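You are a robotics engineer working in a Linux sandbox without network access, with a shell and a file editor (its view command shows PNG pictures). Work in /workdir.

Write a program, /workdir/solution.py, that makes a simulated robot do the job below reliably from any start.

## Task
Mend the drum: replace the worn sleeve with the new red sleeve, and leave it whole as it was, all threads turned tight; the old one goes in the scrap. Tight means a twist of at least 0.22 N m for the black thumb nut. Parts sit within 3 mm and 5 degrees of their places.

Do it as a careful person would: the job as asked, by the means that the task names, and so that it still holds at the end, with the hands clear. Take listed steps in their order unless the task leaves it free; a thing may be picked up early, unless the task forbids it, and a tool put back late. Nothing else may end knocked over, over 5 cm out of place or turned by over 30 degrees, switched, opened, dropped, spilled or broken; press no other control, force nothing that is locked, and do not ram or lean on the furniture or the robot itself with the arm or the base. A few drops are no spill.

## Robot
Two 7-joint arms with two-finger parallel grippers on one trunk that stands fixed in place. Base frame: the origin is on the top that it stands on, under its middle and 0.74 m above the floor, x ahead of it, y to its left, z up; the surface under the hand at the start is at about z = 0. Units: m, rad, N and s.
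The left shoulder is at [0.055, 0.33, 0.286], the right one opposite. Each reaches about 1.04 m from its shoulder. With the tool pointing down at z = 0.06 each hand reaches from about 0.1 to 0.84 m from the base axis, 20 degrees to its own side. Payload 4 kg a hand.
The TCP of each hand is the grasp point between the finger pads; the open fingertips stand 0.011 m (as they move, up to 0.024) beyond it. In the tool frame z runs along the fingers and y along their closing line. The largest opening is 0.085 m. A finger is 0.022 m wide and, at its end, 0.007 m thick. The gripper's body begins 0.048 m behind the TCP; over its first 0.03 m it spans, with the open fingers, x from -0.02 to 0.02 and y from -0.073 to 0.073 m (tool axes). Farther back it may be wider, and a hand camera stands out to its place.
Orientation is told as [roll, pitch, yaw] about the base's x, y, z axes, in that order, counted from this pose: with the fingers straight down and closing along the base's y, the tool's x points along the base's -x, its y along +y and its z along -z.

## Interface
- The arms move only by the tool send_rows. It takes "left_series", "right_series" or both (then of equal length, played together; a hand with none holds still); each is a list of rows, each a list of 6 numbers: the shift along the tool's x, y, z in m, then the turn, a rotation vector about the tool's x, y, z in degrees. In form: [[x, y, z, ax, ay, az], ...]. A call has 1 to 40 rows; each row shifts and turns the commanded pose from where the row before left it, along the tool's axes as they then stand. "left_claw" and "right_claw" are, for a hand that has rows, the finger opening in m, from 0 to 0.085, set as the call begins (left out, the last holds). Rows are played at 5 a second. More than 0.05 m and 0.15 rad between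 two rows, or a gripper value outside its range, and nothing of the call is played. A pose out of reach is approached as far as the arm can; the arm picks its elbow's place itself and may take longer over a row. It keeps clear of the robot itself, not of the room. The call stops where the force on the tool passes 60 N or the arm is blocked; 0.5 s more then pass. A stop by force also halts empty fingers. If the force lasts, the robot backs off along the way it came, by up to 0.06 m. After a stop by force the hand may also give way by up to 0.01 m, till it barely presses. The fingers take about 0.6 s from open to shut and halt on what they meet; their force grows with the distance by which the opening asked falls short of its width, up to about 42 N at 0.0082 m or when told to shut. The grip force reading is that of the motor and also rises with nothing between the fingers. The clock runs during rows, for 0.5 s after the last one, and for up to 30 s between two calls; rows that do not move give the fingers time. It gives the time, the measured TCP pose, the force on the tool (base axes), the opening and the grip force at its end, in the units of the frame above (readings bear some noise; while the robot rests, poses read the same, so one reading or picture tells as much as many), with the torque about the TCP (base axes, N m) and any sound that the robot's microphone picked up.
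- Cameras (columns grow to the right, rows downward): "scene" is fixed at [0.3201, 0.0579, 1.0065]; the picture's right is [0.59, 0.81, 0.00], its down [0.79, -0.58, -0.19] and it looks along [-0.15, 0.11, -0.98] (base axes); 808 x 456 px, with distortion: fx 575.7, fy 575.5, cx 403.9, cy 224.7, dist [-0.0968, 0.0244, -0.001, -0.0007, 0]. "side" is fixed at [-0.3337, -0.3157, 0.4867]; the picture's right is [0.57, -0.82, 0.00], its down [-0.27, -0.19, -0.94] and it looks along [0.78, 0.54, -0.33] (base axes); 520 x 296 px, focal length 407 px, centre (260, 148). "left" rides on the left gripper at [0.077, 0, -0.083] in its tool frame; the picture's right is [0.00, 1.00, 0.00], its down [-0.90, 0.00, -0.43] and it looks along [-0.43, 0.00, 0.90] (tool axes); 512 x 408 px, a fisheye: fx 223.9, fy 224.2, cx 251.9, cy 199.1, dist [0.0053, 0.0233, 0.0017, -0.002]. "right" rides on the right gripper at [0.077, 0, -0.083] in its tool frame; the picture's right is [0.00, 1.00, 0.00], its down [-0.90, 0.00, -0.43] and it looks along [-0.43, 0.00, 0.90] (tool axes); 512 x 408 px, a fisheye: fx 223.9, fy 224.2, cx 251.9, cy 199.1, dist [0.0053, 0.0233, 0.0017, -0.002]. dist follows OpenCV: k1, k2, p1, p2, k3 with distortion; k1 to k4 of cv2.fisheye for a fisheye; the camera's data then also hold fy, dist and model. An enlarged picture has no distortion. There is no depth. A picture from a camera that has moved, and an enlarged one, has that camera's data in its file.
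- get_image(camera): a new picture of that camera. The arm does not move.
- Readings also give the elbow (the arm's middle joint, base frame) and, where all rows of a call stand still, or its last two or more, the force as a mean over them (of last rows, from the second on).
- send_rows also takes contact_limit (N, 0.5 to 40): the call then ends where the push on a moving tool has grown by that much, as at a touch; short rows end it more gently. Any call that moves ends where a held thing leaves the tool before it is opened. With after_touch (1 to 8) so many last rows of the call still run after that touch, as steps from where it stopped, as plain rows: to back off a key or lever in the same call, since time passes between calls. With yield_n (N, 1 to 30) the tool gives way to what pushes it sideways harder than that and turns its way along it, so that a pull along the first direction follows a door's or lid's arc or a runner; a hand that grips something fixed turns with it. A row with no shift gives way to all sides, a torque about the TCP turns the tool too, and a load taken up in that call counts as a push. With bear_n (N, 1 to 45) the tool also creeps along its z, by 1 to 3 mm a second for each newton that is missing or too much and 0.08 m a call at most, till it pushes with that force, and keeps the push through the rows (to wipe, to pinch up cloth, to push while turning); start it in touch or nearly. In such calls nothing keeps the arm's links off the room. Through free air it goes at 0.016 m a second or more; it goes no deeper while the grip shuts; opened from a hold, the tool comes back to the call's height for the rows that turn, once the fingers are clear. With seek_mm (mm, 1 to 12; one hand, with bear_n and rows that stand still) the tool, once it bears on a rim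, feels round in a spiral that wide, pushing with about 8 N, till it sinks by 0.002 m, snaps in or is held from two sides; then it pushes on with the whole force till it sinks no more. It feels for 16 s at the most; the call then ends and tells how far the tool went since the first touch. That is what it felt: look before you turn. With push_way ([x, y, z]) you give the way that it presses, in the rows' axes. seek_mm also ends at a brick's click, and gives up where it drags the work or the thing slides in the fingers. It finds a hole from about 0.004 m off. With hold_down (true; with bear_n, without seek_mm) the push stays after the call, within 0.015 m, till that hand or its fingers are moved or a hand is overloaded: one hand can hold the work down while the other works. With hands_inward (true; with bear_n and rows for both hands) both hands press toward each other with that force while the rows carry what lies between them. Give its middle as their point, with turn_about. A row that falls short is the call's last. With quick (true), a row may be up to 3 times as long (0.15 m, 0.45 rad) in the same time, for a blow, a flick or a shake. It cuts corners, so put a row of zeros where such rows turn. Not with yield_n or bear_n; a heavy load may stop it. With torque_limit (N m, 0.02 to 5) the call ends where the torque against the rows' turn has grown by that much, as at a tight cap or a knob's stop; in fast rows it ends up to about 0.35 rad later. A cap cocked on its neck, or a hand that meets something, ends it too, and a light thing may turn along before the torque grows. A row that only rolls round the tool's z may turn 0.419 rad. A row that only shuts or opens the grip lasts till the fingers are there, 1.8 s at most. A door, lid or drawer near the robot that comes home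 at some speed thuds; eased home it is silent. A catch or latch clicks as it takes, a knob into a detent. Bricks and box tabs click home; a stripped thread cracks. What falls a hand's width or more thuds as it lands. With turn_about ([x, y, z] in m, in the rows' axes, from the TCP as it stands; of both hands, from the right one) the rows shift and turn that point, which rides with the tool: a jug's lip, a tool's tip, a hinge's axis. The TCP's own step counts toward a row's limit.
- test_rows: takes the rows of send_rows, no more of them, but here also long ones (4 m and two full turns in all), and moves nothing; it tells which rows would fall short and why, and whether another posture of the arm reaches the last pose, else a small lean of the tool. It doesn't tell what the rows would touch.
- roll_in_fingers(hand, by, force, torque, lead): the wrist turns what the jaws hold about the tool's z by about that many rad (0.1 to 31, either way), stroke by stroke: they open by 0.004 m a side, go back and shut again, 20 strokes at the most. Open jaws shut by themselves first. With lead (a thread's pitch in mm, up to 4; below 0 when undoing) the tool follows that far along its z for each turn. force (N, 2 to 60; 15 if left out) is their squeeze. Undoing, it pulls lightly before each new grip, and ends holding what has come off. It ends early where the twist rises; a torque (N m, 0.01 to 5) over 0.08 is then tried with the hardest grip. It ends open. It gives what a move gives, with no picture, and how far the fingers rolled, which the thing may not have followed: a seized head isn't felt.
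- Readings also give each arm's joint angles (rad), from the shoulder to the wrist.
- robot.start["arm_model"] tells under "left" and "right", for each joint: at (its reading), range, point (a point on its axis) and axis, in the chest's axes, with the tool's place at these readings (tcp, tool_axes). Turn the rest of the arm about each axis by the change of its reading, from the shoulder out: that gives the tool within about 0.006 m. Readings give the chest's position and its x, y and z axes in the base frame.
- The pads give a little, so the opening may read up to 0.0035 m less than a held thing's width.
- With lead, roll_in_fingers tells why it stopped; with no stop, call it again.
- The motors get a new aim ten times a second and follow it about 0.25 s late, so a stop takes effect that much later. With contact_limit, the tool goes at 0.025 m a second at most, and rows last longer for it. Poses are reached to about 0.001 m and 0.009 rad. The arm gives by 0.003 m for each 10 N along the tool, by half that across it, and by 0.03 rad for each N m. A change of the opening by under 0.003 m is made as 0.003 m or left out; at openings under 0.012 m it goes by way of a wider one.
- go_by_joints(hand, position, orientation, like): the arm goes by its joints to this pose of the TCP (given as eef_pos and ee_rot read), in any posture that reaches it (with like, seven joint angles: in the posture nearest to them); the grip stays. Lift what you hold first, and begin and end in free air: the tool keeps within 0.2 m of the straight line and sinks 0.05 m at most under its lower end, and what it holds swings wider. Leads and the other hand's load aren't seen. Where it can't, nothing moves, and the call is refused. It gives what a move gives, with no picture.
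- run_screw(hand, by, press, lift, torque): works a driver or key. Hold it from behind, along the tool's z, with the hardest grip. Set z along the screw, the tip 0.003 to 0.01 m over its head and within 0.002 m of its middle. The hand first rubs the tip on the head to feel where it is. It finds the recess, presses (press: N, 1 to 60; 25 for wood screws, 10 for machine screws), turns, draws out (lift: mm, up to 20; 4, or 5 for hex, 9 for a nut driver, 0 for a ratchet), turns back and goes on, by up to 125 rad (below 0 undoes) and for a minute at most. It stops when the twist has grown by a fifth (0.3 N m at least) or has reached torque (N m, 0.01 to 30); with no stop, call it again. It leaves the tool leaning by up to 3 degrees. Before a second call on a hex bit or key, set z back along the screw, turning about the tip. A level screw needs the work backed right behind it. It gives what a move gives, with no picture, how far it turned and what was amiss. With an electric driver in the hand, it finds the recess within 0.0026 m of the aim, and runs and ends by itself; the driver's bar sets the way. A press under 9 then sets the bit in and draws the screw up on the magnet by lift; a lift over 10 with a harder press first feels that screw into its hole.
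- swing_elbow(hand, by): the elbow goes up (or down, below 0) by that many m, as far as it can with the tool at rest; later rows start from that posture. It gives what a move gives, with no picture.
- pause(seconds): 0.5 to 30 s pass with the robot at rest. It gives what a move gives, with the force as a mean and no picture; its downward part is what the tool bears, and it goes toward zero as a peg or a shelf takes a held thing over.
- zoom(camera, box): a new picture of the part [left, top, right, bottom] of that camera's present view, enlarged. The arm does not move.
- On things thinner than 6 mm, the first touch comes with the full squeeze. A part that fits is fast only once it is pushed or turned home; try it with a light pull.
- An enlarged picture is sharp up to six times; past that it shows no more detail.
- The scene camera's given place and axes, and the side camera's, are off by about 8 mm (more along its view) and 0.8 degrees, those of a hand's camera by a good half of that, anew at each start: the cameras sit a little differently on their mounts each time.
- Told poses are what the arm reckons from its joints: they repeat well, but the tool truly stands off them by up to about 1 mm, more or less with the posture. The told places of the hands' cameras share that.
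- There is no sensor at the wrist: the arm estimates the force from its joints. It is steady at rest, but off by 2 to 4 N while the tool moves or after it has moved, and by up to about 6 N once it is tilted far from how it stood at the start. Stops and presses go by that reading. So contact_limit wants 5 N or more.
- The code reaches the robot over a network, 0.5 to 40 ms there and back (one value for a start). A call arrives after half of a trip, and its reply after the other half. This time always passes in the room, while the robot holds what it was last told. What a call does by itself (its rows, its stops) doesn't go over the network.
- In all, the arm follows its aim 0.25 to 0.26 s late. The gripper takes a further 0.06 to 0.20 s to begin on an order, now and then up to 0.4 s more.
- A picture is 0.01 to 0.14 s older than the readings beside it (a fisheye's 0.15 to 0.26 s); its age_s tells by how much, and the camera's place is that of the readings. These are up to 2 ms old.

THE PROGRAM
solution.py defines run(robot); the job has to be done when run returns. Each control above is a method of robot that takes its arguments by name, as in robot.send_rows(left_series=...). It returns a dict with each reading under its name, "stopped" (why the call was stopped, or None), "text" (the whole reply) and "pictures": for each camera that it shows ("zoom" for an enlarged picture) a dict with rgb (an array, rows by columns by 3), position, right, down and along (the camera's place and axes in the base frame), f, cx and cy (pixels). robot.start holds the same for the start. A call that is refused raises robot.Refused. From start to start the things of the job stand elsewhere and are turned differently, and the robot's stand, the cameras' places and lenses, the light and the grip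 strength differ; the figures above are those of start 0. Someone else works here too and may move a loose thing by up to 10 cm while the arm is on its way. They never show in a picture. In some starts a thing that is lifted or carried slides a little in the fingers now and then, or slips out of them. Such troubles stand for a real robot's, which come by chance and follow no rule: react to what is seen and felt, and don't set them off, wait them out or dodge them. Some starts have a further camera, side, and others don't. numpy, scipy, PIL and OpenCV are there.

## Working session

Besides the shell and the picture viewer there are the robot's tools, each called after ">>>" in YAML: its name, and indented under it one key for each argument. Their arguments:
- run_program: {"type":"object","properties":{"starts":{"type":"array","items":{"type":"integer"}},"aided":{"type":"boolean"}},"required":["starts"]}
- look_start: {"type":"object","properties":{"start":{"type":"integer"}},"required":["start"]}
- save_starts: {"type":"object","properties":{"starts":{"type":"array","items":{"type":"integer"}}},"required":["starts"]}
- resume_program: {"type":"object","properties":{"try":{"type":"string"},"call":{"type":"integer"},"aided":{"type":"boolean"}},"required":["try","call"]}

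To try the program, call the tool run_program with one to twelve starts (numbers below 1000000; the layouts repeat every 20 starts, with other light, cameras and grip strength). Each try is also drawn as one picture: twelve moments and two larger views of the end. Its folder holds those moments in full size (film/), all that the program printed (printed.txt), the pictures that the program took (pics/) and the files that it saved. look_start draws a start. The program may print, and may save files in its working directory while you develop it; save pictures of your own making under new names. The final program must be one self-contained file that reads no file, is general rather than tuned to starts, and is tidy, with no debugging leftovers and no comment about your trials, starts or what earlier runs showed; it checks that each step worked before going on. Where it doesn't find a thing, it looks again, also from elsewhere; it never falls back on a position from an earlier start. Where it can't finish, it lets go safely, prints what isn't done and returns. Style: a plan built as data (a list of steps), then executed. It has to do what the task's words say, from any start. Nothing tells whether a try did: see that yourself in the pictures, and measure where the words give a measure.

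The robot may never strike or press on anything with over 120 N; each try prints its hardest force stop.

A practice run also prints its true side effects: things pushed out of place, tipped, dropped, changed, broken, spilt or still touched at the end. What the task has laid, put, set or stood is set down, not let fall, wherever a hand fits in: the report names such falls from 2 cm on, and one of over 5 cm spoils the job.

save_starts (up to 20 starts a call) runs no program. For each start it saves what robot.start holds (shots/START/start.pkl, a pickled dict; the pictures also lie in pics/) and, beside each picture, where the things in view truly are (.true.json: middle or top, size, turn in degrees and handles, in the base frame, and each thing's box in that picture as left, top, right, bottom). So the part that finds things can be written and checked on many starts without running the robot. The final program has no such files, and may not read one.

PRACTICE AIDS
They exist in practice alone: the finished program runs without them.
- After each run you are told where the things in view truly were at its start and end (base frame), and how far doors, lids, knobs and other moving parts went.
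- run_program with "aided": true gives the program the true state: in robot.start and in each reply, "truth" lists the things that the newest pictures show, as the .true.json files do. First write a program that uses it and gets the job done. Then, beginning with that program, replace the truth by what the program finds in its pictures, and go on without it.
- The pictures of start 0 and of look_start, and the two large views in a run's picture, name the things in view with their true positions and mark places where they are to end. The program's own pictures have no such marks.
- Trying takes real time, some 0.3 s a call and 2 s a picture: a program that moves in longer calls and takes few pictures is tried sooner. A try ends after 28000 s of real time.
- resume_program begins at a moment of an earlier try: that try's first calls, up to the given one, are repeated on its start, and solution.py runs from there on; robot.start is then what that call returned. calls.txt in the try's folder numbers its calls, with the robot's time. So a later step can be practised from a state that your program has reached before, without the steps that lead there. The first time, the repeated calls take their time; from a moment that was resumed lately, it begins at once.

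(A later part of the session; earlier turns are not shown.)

>>> run_program:
  starts: [7010,7031,7052,7073,7094,7115,7136,7157,7178,7199]

```text
start 7010: the program ran to its end; ended at 893 s after 409 calls; force stops 0; side effects: none; picture: runs/033_start7010/film.png
truly, at the start (base frame, m): red sleeve middle [0.203, 0.09, 0.038], turned -52.0 degrees; clamp washer middle [0.375, 0.11, 0.107], turned -90.0 degrees; black thumb nut middle [0.375, 0.11, 0.125], turned -90.0 degrees; worn sleeve middle [0.375, 0.11, 0.062], turned -90.0 degrees; scrap top [0.355, 0.279, 0.004], turned -91.0 degrees; leaflet middle [0.587, 0.062, 0.133], turned -87.0 degrees; wide green sleeve middle [0.415, -0.11, 0.038], turned 90.0 degrees; scrap tray middle [0.355, 0.279, 0.015], turned -91.0 degrees
truly, at the end (base frame, m): red sleeve middle [0.375, 0.11, 0.062], turned -6.0 degrees; clamp washer middle [0.375, 0.11, 0.107], turned -30.0 degrees; black thumb nut middle [0.375, 0.11, 0.125], turned -87.0 degrees; worn sleeve middle [0.356, 0.28, 0.042], turned -90.0 degrees; scrap top [0.355, 0.279, 0.004], turned -91.0 degrees; wide green sleeve middle [0.415, -0.11, 0.038], turned 90.0 degrees; scrap tray middle [0.355, 0.279, 0.015], turned -91.0 degrees
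The nut is tightened to about 0.42 N m.
The drum has its new sleeve, and the worn one is in the scrap.

start 7031: the program ran to its end; ended at 907 s after 412 calls; force stops 0; side effects: none; picture: runs/033_start7031/film.png
truly, at the start (base frame, m): red sleeve middle [0.222, -0.141, 0.038], turned 99.0 degrees; clamp washer middle [0.202, -0.046, 0.107], turned -135.0 degrees; black thumb nut middle [0.202, -0.046, 0.125], turned -135.0 degrees; worn sleeve middle [0.202, -0.046, 0.062], turned -135.0 degrees; scrap top [0.257, 0.12, 0.004], turned -103.0 degrees; leaflet middle [0.362, -0.216, 0.133], turned -134.0 degrees; scrap tray middle [0.257, 0.12, 0.015], turned -103.0 degrees
truly, at the end (base frame, m): red sleeve middle [0.201, -0.046, 0.062], turned 100.0 degrees; clamp washer middle [0.202, -0.046, 0.107], turned -135.0 degrees; black thumb nut middle [0.202, -0.046, 0.125], turned -20.0 degrees; worn sleeve middle [0.26, 0.119, 0.042], turned -135.0 degrees; scrap top [0.257, 0.12, 0.004], turned -103.0 degrees; scrap tray middle [0.257, 0.12, 0.015], turned -103.0 degrees; leaflet middle [0.362, -0.216, 0.133], turned -134.0 degrees; wide green sleeve middle [0.074, -0.23, 0.038], turned 45.0 degrees
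The nut is tightened to about 0.43 N m.
The drum has its new sleeve, and the worn one is in the scrap.

start 7052: the program ran to its end; ended at 890 s after 407 calls; force stops 0; side effects: none; picture: runs/033_start7052/film.png
truly, at the start (base frame, m): red sleeve middle [0.175, 0.033, 0.038], turned -15.0 degrees; clamp washer middle [0.375, 0.11, 0.107], turned -90.0 degrees; black thumb nut middle [0.375, 0.11, 0.125], turned -90.0 degrees; worn sleeve middle [0.375, 0.11, 0.062], turned -90.0 degrees; scrap top [0.279, 0.232, 0.004], turned -72.0 degrees; leaflet middle [0.575, 0.066, 0.133], turned -91.0 degrees; wide green sleeve middle [0.415, -0.11, 0.038], turned 90.0 degrees; scrap tray middle [0.279, 0.232, 0.015], turned -72.0 degrees; red cone ring middle [0.415, -0.27, 0.012], turned -90.0 degrees; domed knob middle [0.345, -0.27, 0.016], turned 90.0 degrees
truly, at the end (base frame, m): red sleeve middle [0.376, 0.11, 0.062], turned 14.0 degrees; clamp washer middle [0.375, 0.11, 0.107], turned -105.0 degrees; black thumb nut middle [0.375, 0.11, 0.125], turned -97.0 degrees; worn sleeve middle [0.281, 0.232, 0.042], turned -90.0 degrees; scrap top [0.279, 0.232, 0.004], turned -72.0 degrees; wide green sleeve middle [0.415, -0.11, 0.038], turned 90.0 degrees; scrap tray middle [0.279, 0.232, 0.015], turned -72.0 degrees; leaflet middle [0.575, 0.066, 0.133], turned -91.0 degrees
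The nut is tightened to about 0.46 N m.
The drum has its new sleeve, and the worn one is in the scrap.

start 7073: the program ran to its end; ended at 939 s after 434 calls; force stops 0; side effects: none; picture: runs/033_start7073/film.png
truly, at the start (base frame, m): red sleeve middle [0.054, -0.112, 0.038], turned -42.0 degrees; clamp washer middle [0.202, -0.046, 0.107], turned -135.0 degrees; black thumb nut middle [0.202, -0.046, 0.125], turned -135.0 degrees; worn sleeve middle [0.202, -0.046, 0.062], turned -135.0 degrees; scrap top [0.251, 0.153, 0.004], turned -160.0 degrees; leaflet middle [0.36, -0.134, 0.133], turned -143.0 degrees; scrap tray middle [0.251, 0.153, 0.015], turned -160.0 degrees
truly, at the end (base frame, m): red sleeve middle [0.202, -0.046, 0.062], turned 3.0 degrees; clamp washer middle [0.201, -0.045, 0.107], turned -180.0 degrees; black thumb nut middle [0.202, -0.046, 0.125], turned -139.0 degrees; worn sleeve middle [0.25, 0.151, 0.042], turned -135.0 degrees; scrap top [0.251, 0.153, 0.004], turned -160.0 degrees; leaflet middle [0.36, -0.134, 0.133], turned -143.0 degrees; scrap tray middle [0.251, 0.153, 0.015], turned -160.0 degrees; wide green sleeve middle [0.074, -0.23, 0.038], turned 45.0 degrees
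put the washer back: the washer is no longer where it was
The nut is tightened to about 0.45 N m.
The drum has its new sleeve, and the worn one is in the scrap.

start 7094: the program ran to its end; ended at 864 s after 407 calls; force stops 0; side effects: none; picture: runs/033_start7094/film.png
truly, at the start (base frame, m): red sleeve middle [0.174, -0.159, 0.038], turned -133.0 degrees; clamp washer middle [0.202, -0.046, 0.107], turned -135.0 degrees; black thumb nut middle [0.202, -0.046, 0.125], turned -135.0 degrees; worn sleeve middle [0.202, -0.046, 0.062], turned -135.0 degrees; scrap top [0.232, 0.12, 0.004], turned -119.0 degrees; leaflet middle [0.42, -0.14, 0.133], turned -132.0 degrees; scrap tray middle [0.232, 0.12, 0.015], turned -119.0 degrees; wide green sleeve middle [0.074, -0.23, 0.038], turned 45.0 degrees
truly, at the end (base frame, m): red sleeve middle [0.201, -0.045, 0.062], turned -134.0 degrees; clamp washer middle [0.202, -0.045, 0.107], turned -31.0 degrees; black thumb nut middle [0.202, -0.046, 0.125], turned 32.0 degrees; worn sleeve middle [0.234, 0.119, 0.042], turned -134.0 degrees; scrap top [0.232, 0.12, 0.004], turned -119.0 degrees; scrap tray middle [0.232, 0.12, 0.015], turned -119.0 degrees; leaflet middle [0.42, -0.14, 0.133], turned -132.0 degrees; wide green sleeve middle [0.074, -0.23, 0.038], turned 45.0 degrees
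The nut is tightened to about 0.48 N m.
The drum has its new sleeve, and the worn one is in the scrap.

start 7115: the program ran to its end; ended at 890 s after 414 calls; force stops 0; side effects: none; picture: runs/033_start7115/film.png
truly, at the start (base frame, m): red sleeve middle [0.091, -0.077, 0.038], turned 151.0 degrees; clamp washer middle [0.275, 0.11, 0.107], turned -90.0 degrees; black thumb nut middle [0.275, 0.11, 0.125], turned -90.0 degrees; worn sleeve middle [0.275, 0.11, 0.062], turned -90.0 degrees; scrap top [0.232, 0.307, 0.004], turned -107.0 degrees; leaflet middle [0.455, 0.178, 0.133], turned -88.0 degrees; wide green sleeve middle [0.315, -0.11, 0.038], turned 90.0 degrees; scrap tray middle [0.232, 0.307, 0.015], turned -107.0 degrees; red cone ring middle [0.315, -0.27, 0.012], turned -90.0 degrees; domed knob middle [0.245, -0.27, 0.016], turned 90.0 degrees
truly, at the end (base frame, m): red sleeve middle [0.275, 0.11, 0.062], turned -76.0 degrees; clamp washer middle [0.275, 0.11, 0.107], turned 25.0 degrees; black thumb nut middle [0.275, 0.11, 0.125], turned 155.0 degrees; worn sleeve middle [0.236, 0.306, 0.042], turned 77.0 degrees; scrap top [0.232, 0.307, 0.004], turned -107.0 degrees; wide green sleeve middle [0.315, -0.11, 0.038], turned 90.0 degrees; leaflet middle [0.455, 0.178, 0.133], turned -88.0 degrees; domed knob middle [0.245, -0.27, 0.016], turned 90.0 degrees; scrap tray middle [0.232, 0.307, 0.015], turned -107.0 degrees; red cone ring middle [0.315, -0.27, 0.012], turned -90.0 degrees
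The nut is tightened to about 0.42 N m.
The drum has its new sleeve, and the worn one is in the scrap.

start 7136: the program ran to its end; ended at 879 s after 404 calls; force stops 0; side effects: none; picture: runs/033_start7136/film.png
truly, at the start (base frame, m): red sleeve middle [0.281, -0.065, 0.038], turned 130.0 degrees; clamp washer middle [0.375, 0.11, 0.107], turned -90.0 degrees; black thumb nut middle [0.375, 0.11, 0.125], turned -90.0 degrees; worn sleeve middle [0.375, 0.11, 0.062], turned -90.0 degrees; scrap top [0.292, 0.254, 0.004], turned -74.0 degrees; wide green sleeve middle [0.415, -0.11, 0.038], turned 90.0 degrees; leaflet middle [0.63, 0.023, 0.133], turned -90.0 degrees; red cone ring middle [0.415, -0.27, 0.012], turned -90.0 degrees; domed knob middle [0.345, -0.27, 0.016], turned 90.0 degrees; scrap tray middle [0.292, 0.254, 0.015], turned -74.0 degrees; label barrel middle [0.415, -0.34, 0.015], turned -90.0 degrees; brown foot ring middle [0.345, -0.34, 0.011], turned -90.0 degrees
truly, at the end (base frame, m): red sleeve middle [0.375, 0.111, 0.062], turned 130.0 degrees; clamp washer middle [0.376, 0.11, 0.107], turned 165.0 degrees; black thumb nut middle [0.375, 0.11, 0.125], turned 120.0 degrees; worn sleeve middle [0.291, 0.256, 0.042], turned -90.0 degrees; scrap top [0.292, 0.254, 0.004], turned -74.0 degrees; wide green sleeve middle [0.415, -0.11, 0.038], turned 90.0 degrees; scrap tray middle [0.292, 0.254, 0.015], turned -74.0 degrees
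The nut is tightened to about 0.44 N m.
The drum has its new sleeve, and the worn one is in the scrap.

start 7157: the program ran to its end; ended at 886 s after 404 calls; force stops 0; side effects: none; picture: runs/033_start7157/film.png
truly, at the start (base frame, m): red sleeve middle [0.09, -0.064, 0.038], turned -152.0 degrees; clamp washer middle [0.202, -0.046, 0.107], turned -135.0 degrees; black thumb nut middle [0.202, -0.046, 0.125], turned -135.0 degrees; worn sleeve middle [0.202, -0.046, 0.062], turned -135.0 degrees; scrap top [0.332, 0.115, 0.004], turned -126.0 degrees; leaflet middle [0.351, -0.199, 0.133], turned -132.0 degrees; scrap tray middle [0.332, 0.115, 0.015], turned -126.0 degrees; wide green sleeve middle [0.074, -0.23, 0.038], turned 45.0 degrees
truly, at the end (base frame, m): red sleeve middle [0.202, -0.045, 0.062], turned -151.0 degrees; clamp washer middle [0.202, -0.046, 0.107], turned -165.0 degrees; black thumb nut middle [0.202, -0.046, 0.125], turned -174.0 degrees; worn sleeve middle [0.335, 0.115, 0.042], turned 165.0 degrees; scrap top [0.332, 0.115, 0.004], turned -126.0 degrees; leaflet middle [0.351, -0.199, 0.133], turned -132.0 degrees; scrap tray middle [0.332, 0.115, 0.015], turned -126.0 degrees; wide green sleeve middle [0.074, -0.23, 0.038], turned 45.0 degrees
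The nut is tightened to about 0.44 N m.
The drum has its new sleeve, and the worn one is in the scrap.

start 7178: the program ran to its end; ended at 905 s after 425 calls; force stops 0; side effects: none; picture: runs/033_start7178/film.png
truly, at the start (base frame, m): red sleeve middle [0.232, 0.014, 0.038], turned 40.0 degrees; clamp washer middle [0.275, 0.11, 0.107], turned -90.0 degrees; black thumb nut middle [0.275, 0.11, 0.125], turned -90.0 degrees; worn sleeve middle [0.275, 0.11, 0.062], turned -90.0 degrees; scrap top [0.21, 0.259, 0.004], turned -94.0 degrees; leaflet middle [0.5, 0.032, 0.133], turned -89.0 degrees; wide green sleeve middle [0.315, -0.11, 0.038], turned 90.0 degrees; scrap tray middle [0.21, 0.259, 0.015], turned -94.0 degrees; red cone ring middle [0.315, -0.27, 0.012], turned -90.0 degrees; domed knob middle [0.245, -0.27, 0.016], turned 90.0 degrees
truly, at the end (base frame, m): red sleeve middle [0.275, 0.11, 0.062], turned 41.0 degrees; clamp washer middle [0.275, 0.11, 0.107], turned -135.0 degrees; black thumb nut middle [0.275, 0.11, 0.125], turned -172.0 degrees; worn sleeve middle [0.21, 0.262, 0.042], turned -90.0 degrees; scrap top [0.21, 0.259, 0.004], turned -94.0 degrees; wide green sleeve middle [0.315, -0.11, 0.038], turned 90.0 degrees; leaflet middle [0.5, 0.032, 0.133], turned -89.0 degrees; scrap tray middle [0.21, 0.259, 0.015], turned -94.0 degrees; domed knob middle [0.245, -0.27, 0.016], turned 90.0 degrees
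slide the red sleeve on: the red sleeve is no longer where it was
The nut is tightened to about 0.44 N m.
The drum has its new sleeve, and the worn one is in the scrap.

start 7199: the program ran to its end; ended at 955 s after 458 calls; force stops 0; side effects: none; picture: runs/033_start7199/film.png
truly, at the start (base frame, m): red sleeve middle [0.404, 0.238, 0.038], turned -14.0 degrees; clamp washer middle [0.375, 0.11, 0.107], turned -90.0 degrees; black thumb nut middle [0.375, 0.11, 0.125], turned -90.0 degrees; worn sleeve middle [0.375, 0.11, 0.062], turned -90.0 degrees; scrap top [0.282, 0.299, 0.004], turned -79.0 degrees; leaflet middle [0.575, 0.028, 0.133], turned -89.0 degrees; wide green sleeve middle [0.415, -0.11, 0.038], turned 90.0 degrees; scrap tray middle [0.282, 0.299, 0.015], turned -79.0 degrees; domed knob middle [0.345, -0.27, 0.016], turned 90.0 degrees; red cone ring middle [0.415, -0.27, 0.012], turned -90.0 degrees
truly, at the end (base frame, m): red sleeve middle [0.376, 0.111, 0.062], turned 30.0 degrees; clamp washer middle [0.376, 0.11, 0.107], turned -90.0 degrees; black thumb nut middle [0.375, 0.11, 0.125], turned 99.0 degrees; worn sleeve middle [0.285, 0.3, 0.042], turned -88.0 degrees; scrap top [0.282, 0.299, 0.004], turned -79.0 degrees; wide green sleeve middle [0.415, -0.11, 0.038], turned 90.0 degrees; scrap tray middle [0.282, 0.299, 0.015], turned -79.0 degrees; leaflet middle [0.575, 0.028, 0.133], turned -89.0 degrees
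put the washer back: stopped in row 4 (right hand): the held thing left the tool; the commanded pose is now the measured one
The nut is tightened to about 0.43 N m.
The drum has its new sleeve, and the worn one is in the scrap.
```

```bash
cd /workdir && ls runs/032_start5042/pics | grep -v json | sed -n '50,75p' | tr '\n' ' '; echo; awk '$2>440 && $2<540' runs/032_start5042/calls.txt | tr '\n' ';' | cut -c1-1800
```

```text
231_zoom.png 238_zoom.png 243_zoom.png 245_zoom.png 248_zoom.png 250_zoom.png 260_zoom.png 263_zoom.png 268_zoom.png 278_right.png 280_right.png 282_right.png 284_right.png 286_right.png 288_right.png 291_zoom.png 293_zoom.png 295_zoom.png 301_zoom.png 307_zoom.png 309_zoom.png 312_zoom.png 314_zoom.png 319_zoom.png 322_zoom.png 328_zoom.png 
202 441.6 s send_rows;203 441.7 s zoom;204 445.6 s send_rows;205 445.6 s zoom;206 445.9 s test_rows;207 448.4 s send_rows;208 448.4 s zoom;209 452.0 s send_rows;210 452.0 s zoom;211 453.4 s send_rows;212 454.5 s send_rows;213 456.6 s send_rows;214 459.0 s send_rows;215 461.3 s send_rows;216 463.6 s send_rows;217 464.8 s send_rows;218 466.4 s send_rows;219 466.4 s zoom;220 468.5 s send_rows;221 470.4 s send_rows;222 470.5 s zoom;223 472.4 s send_rows;224 472.6 s test_rows;225 474.7 s send_rows;226 480.7 s send_rows;227 480.7 s zoom;228 482.6 s send_rows;229 484.8 s send_rows;230 485.9 s send_rows;231 487.8 s send_rows;232 489.8 s send_rows;233 493.1 s send_rows;234 495.4 s send_rows;235 497.5 s send_rows;236 497.6 s get_image;237 499.9 s send_rows;238 499.9 s get_image;239 502.1 s send_rows;240 502.1 s get_image;241 505.4 s send_rows;242 505.5 s get_image;243 507.6 s send_rows;244 507.6 s get_image;245 510.0 s send_rows;246 510.0 s get_image;247 514.1 s send_rows;248 514.2 s zoom;249 517.5 s send_rows;250 517.5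 s zoom;251 520.9 s send_rows;252 520.9 s zoom;253 522.9 s test_rows;254 525.8 s send_rows;255 528.8 s send_rows;256 529.8 s swing_elbow;257 535.8 s send_rows;258 535.8 s zoom;259 537.5 s send_rows;260 539.9 s send_rows;
```

```bash
cd /workdir && python - <<'E'
import glob,os
from PIL import Image
fs=sorted(glob.glob('runs/032_start5042/pics/*.png'))
n=[os.path.basename(f) for f in fs]
i=n.index('268_zoom.png')
sel=[fs[i]]+[f for f in fs if os.path.basename(f) in('280_right.png','291_zoom.png','301_zoom.png')]
im=Image.new('RGB',(1280,330))
for k,f in enumerate(sel):
    a=Image.open(f).convert('RGB'); a.thumbnail((320,330)); im.paste(a,(320*k,0))
im.save('pics/m5042.png'); print([os.path.basename(f) for f in sel])
E
md5sum solution.py dev/final_candidate.py runs/033_start7199/solution.py
```

```text
['268_zoom.png', '280_right.png', '291_zoom.png', '301_zoom.png']
41bfab663ece6f25719dcbf55a190819  solution.py
41bfab663ece6f25719dcbf55a190819  dev/final_candidate.py
41bfab663ece6f25719dcbf55a190819  runs/033_start7199/solution.py
```

View /workdir/pics/m5042.png

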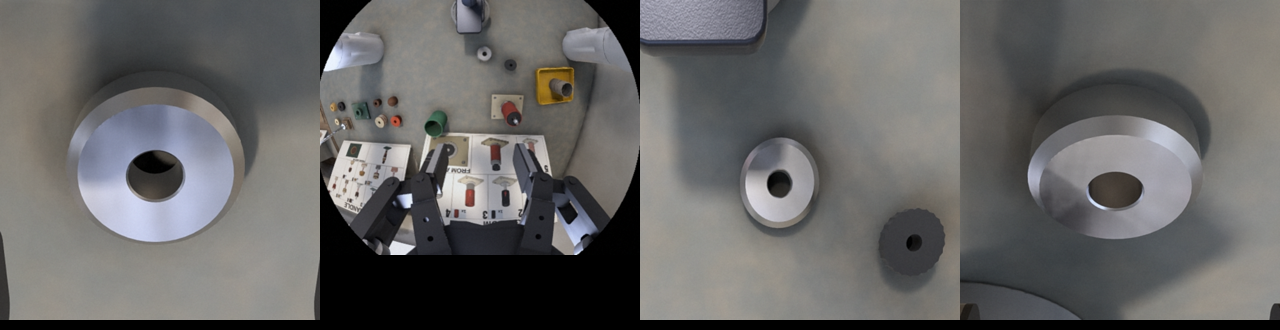

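View /workdir/runs/033_start7199/film.png

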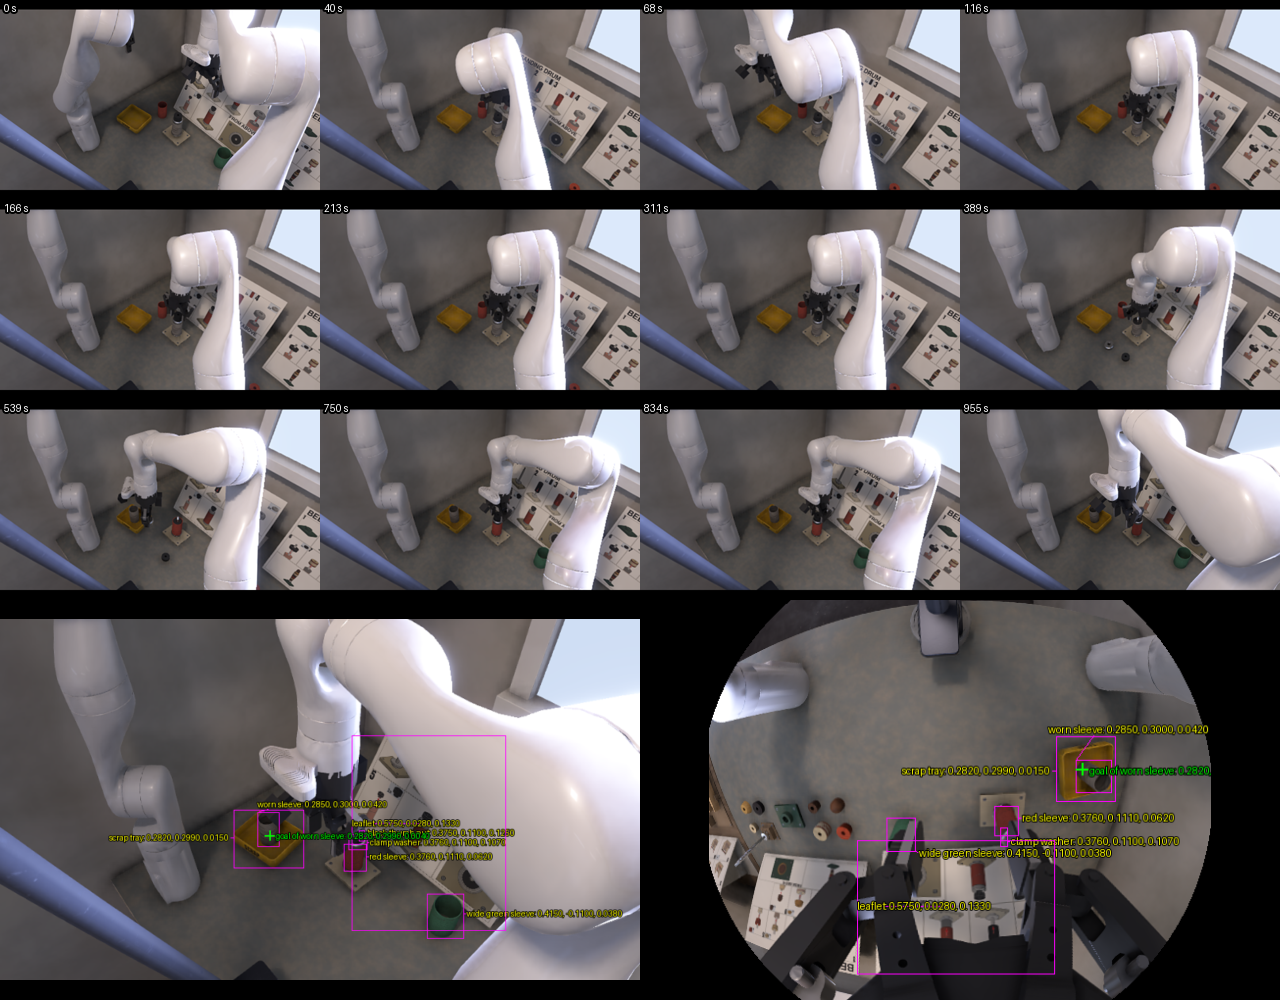

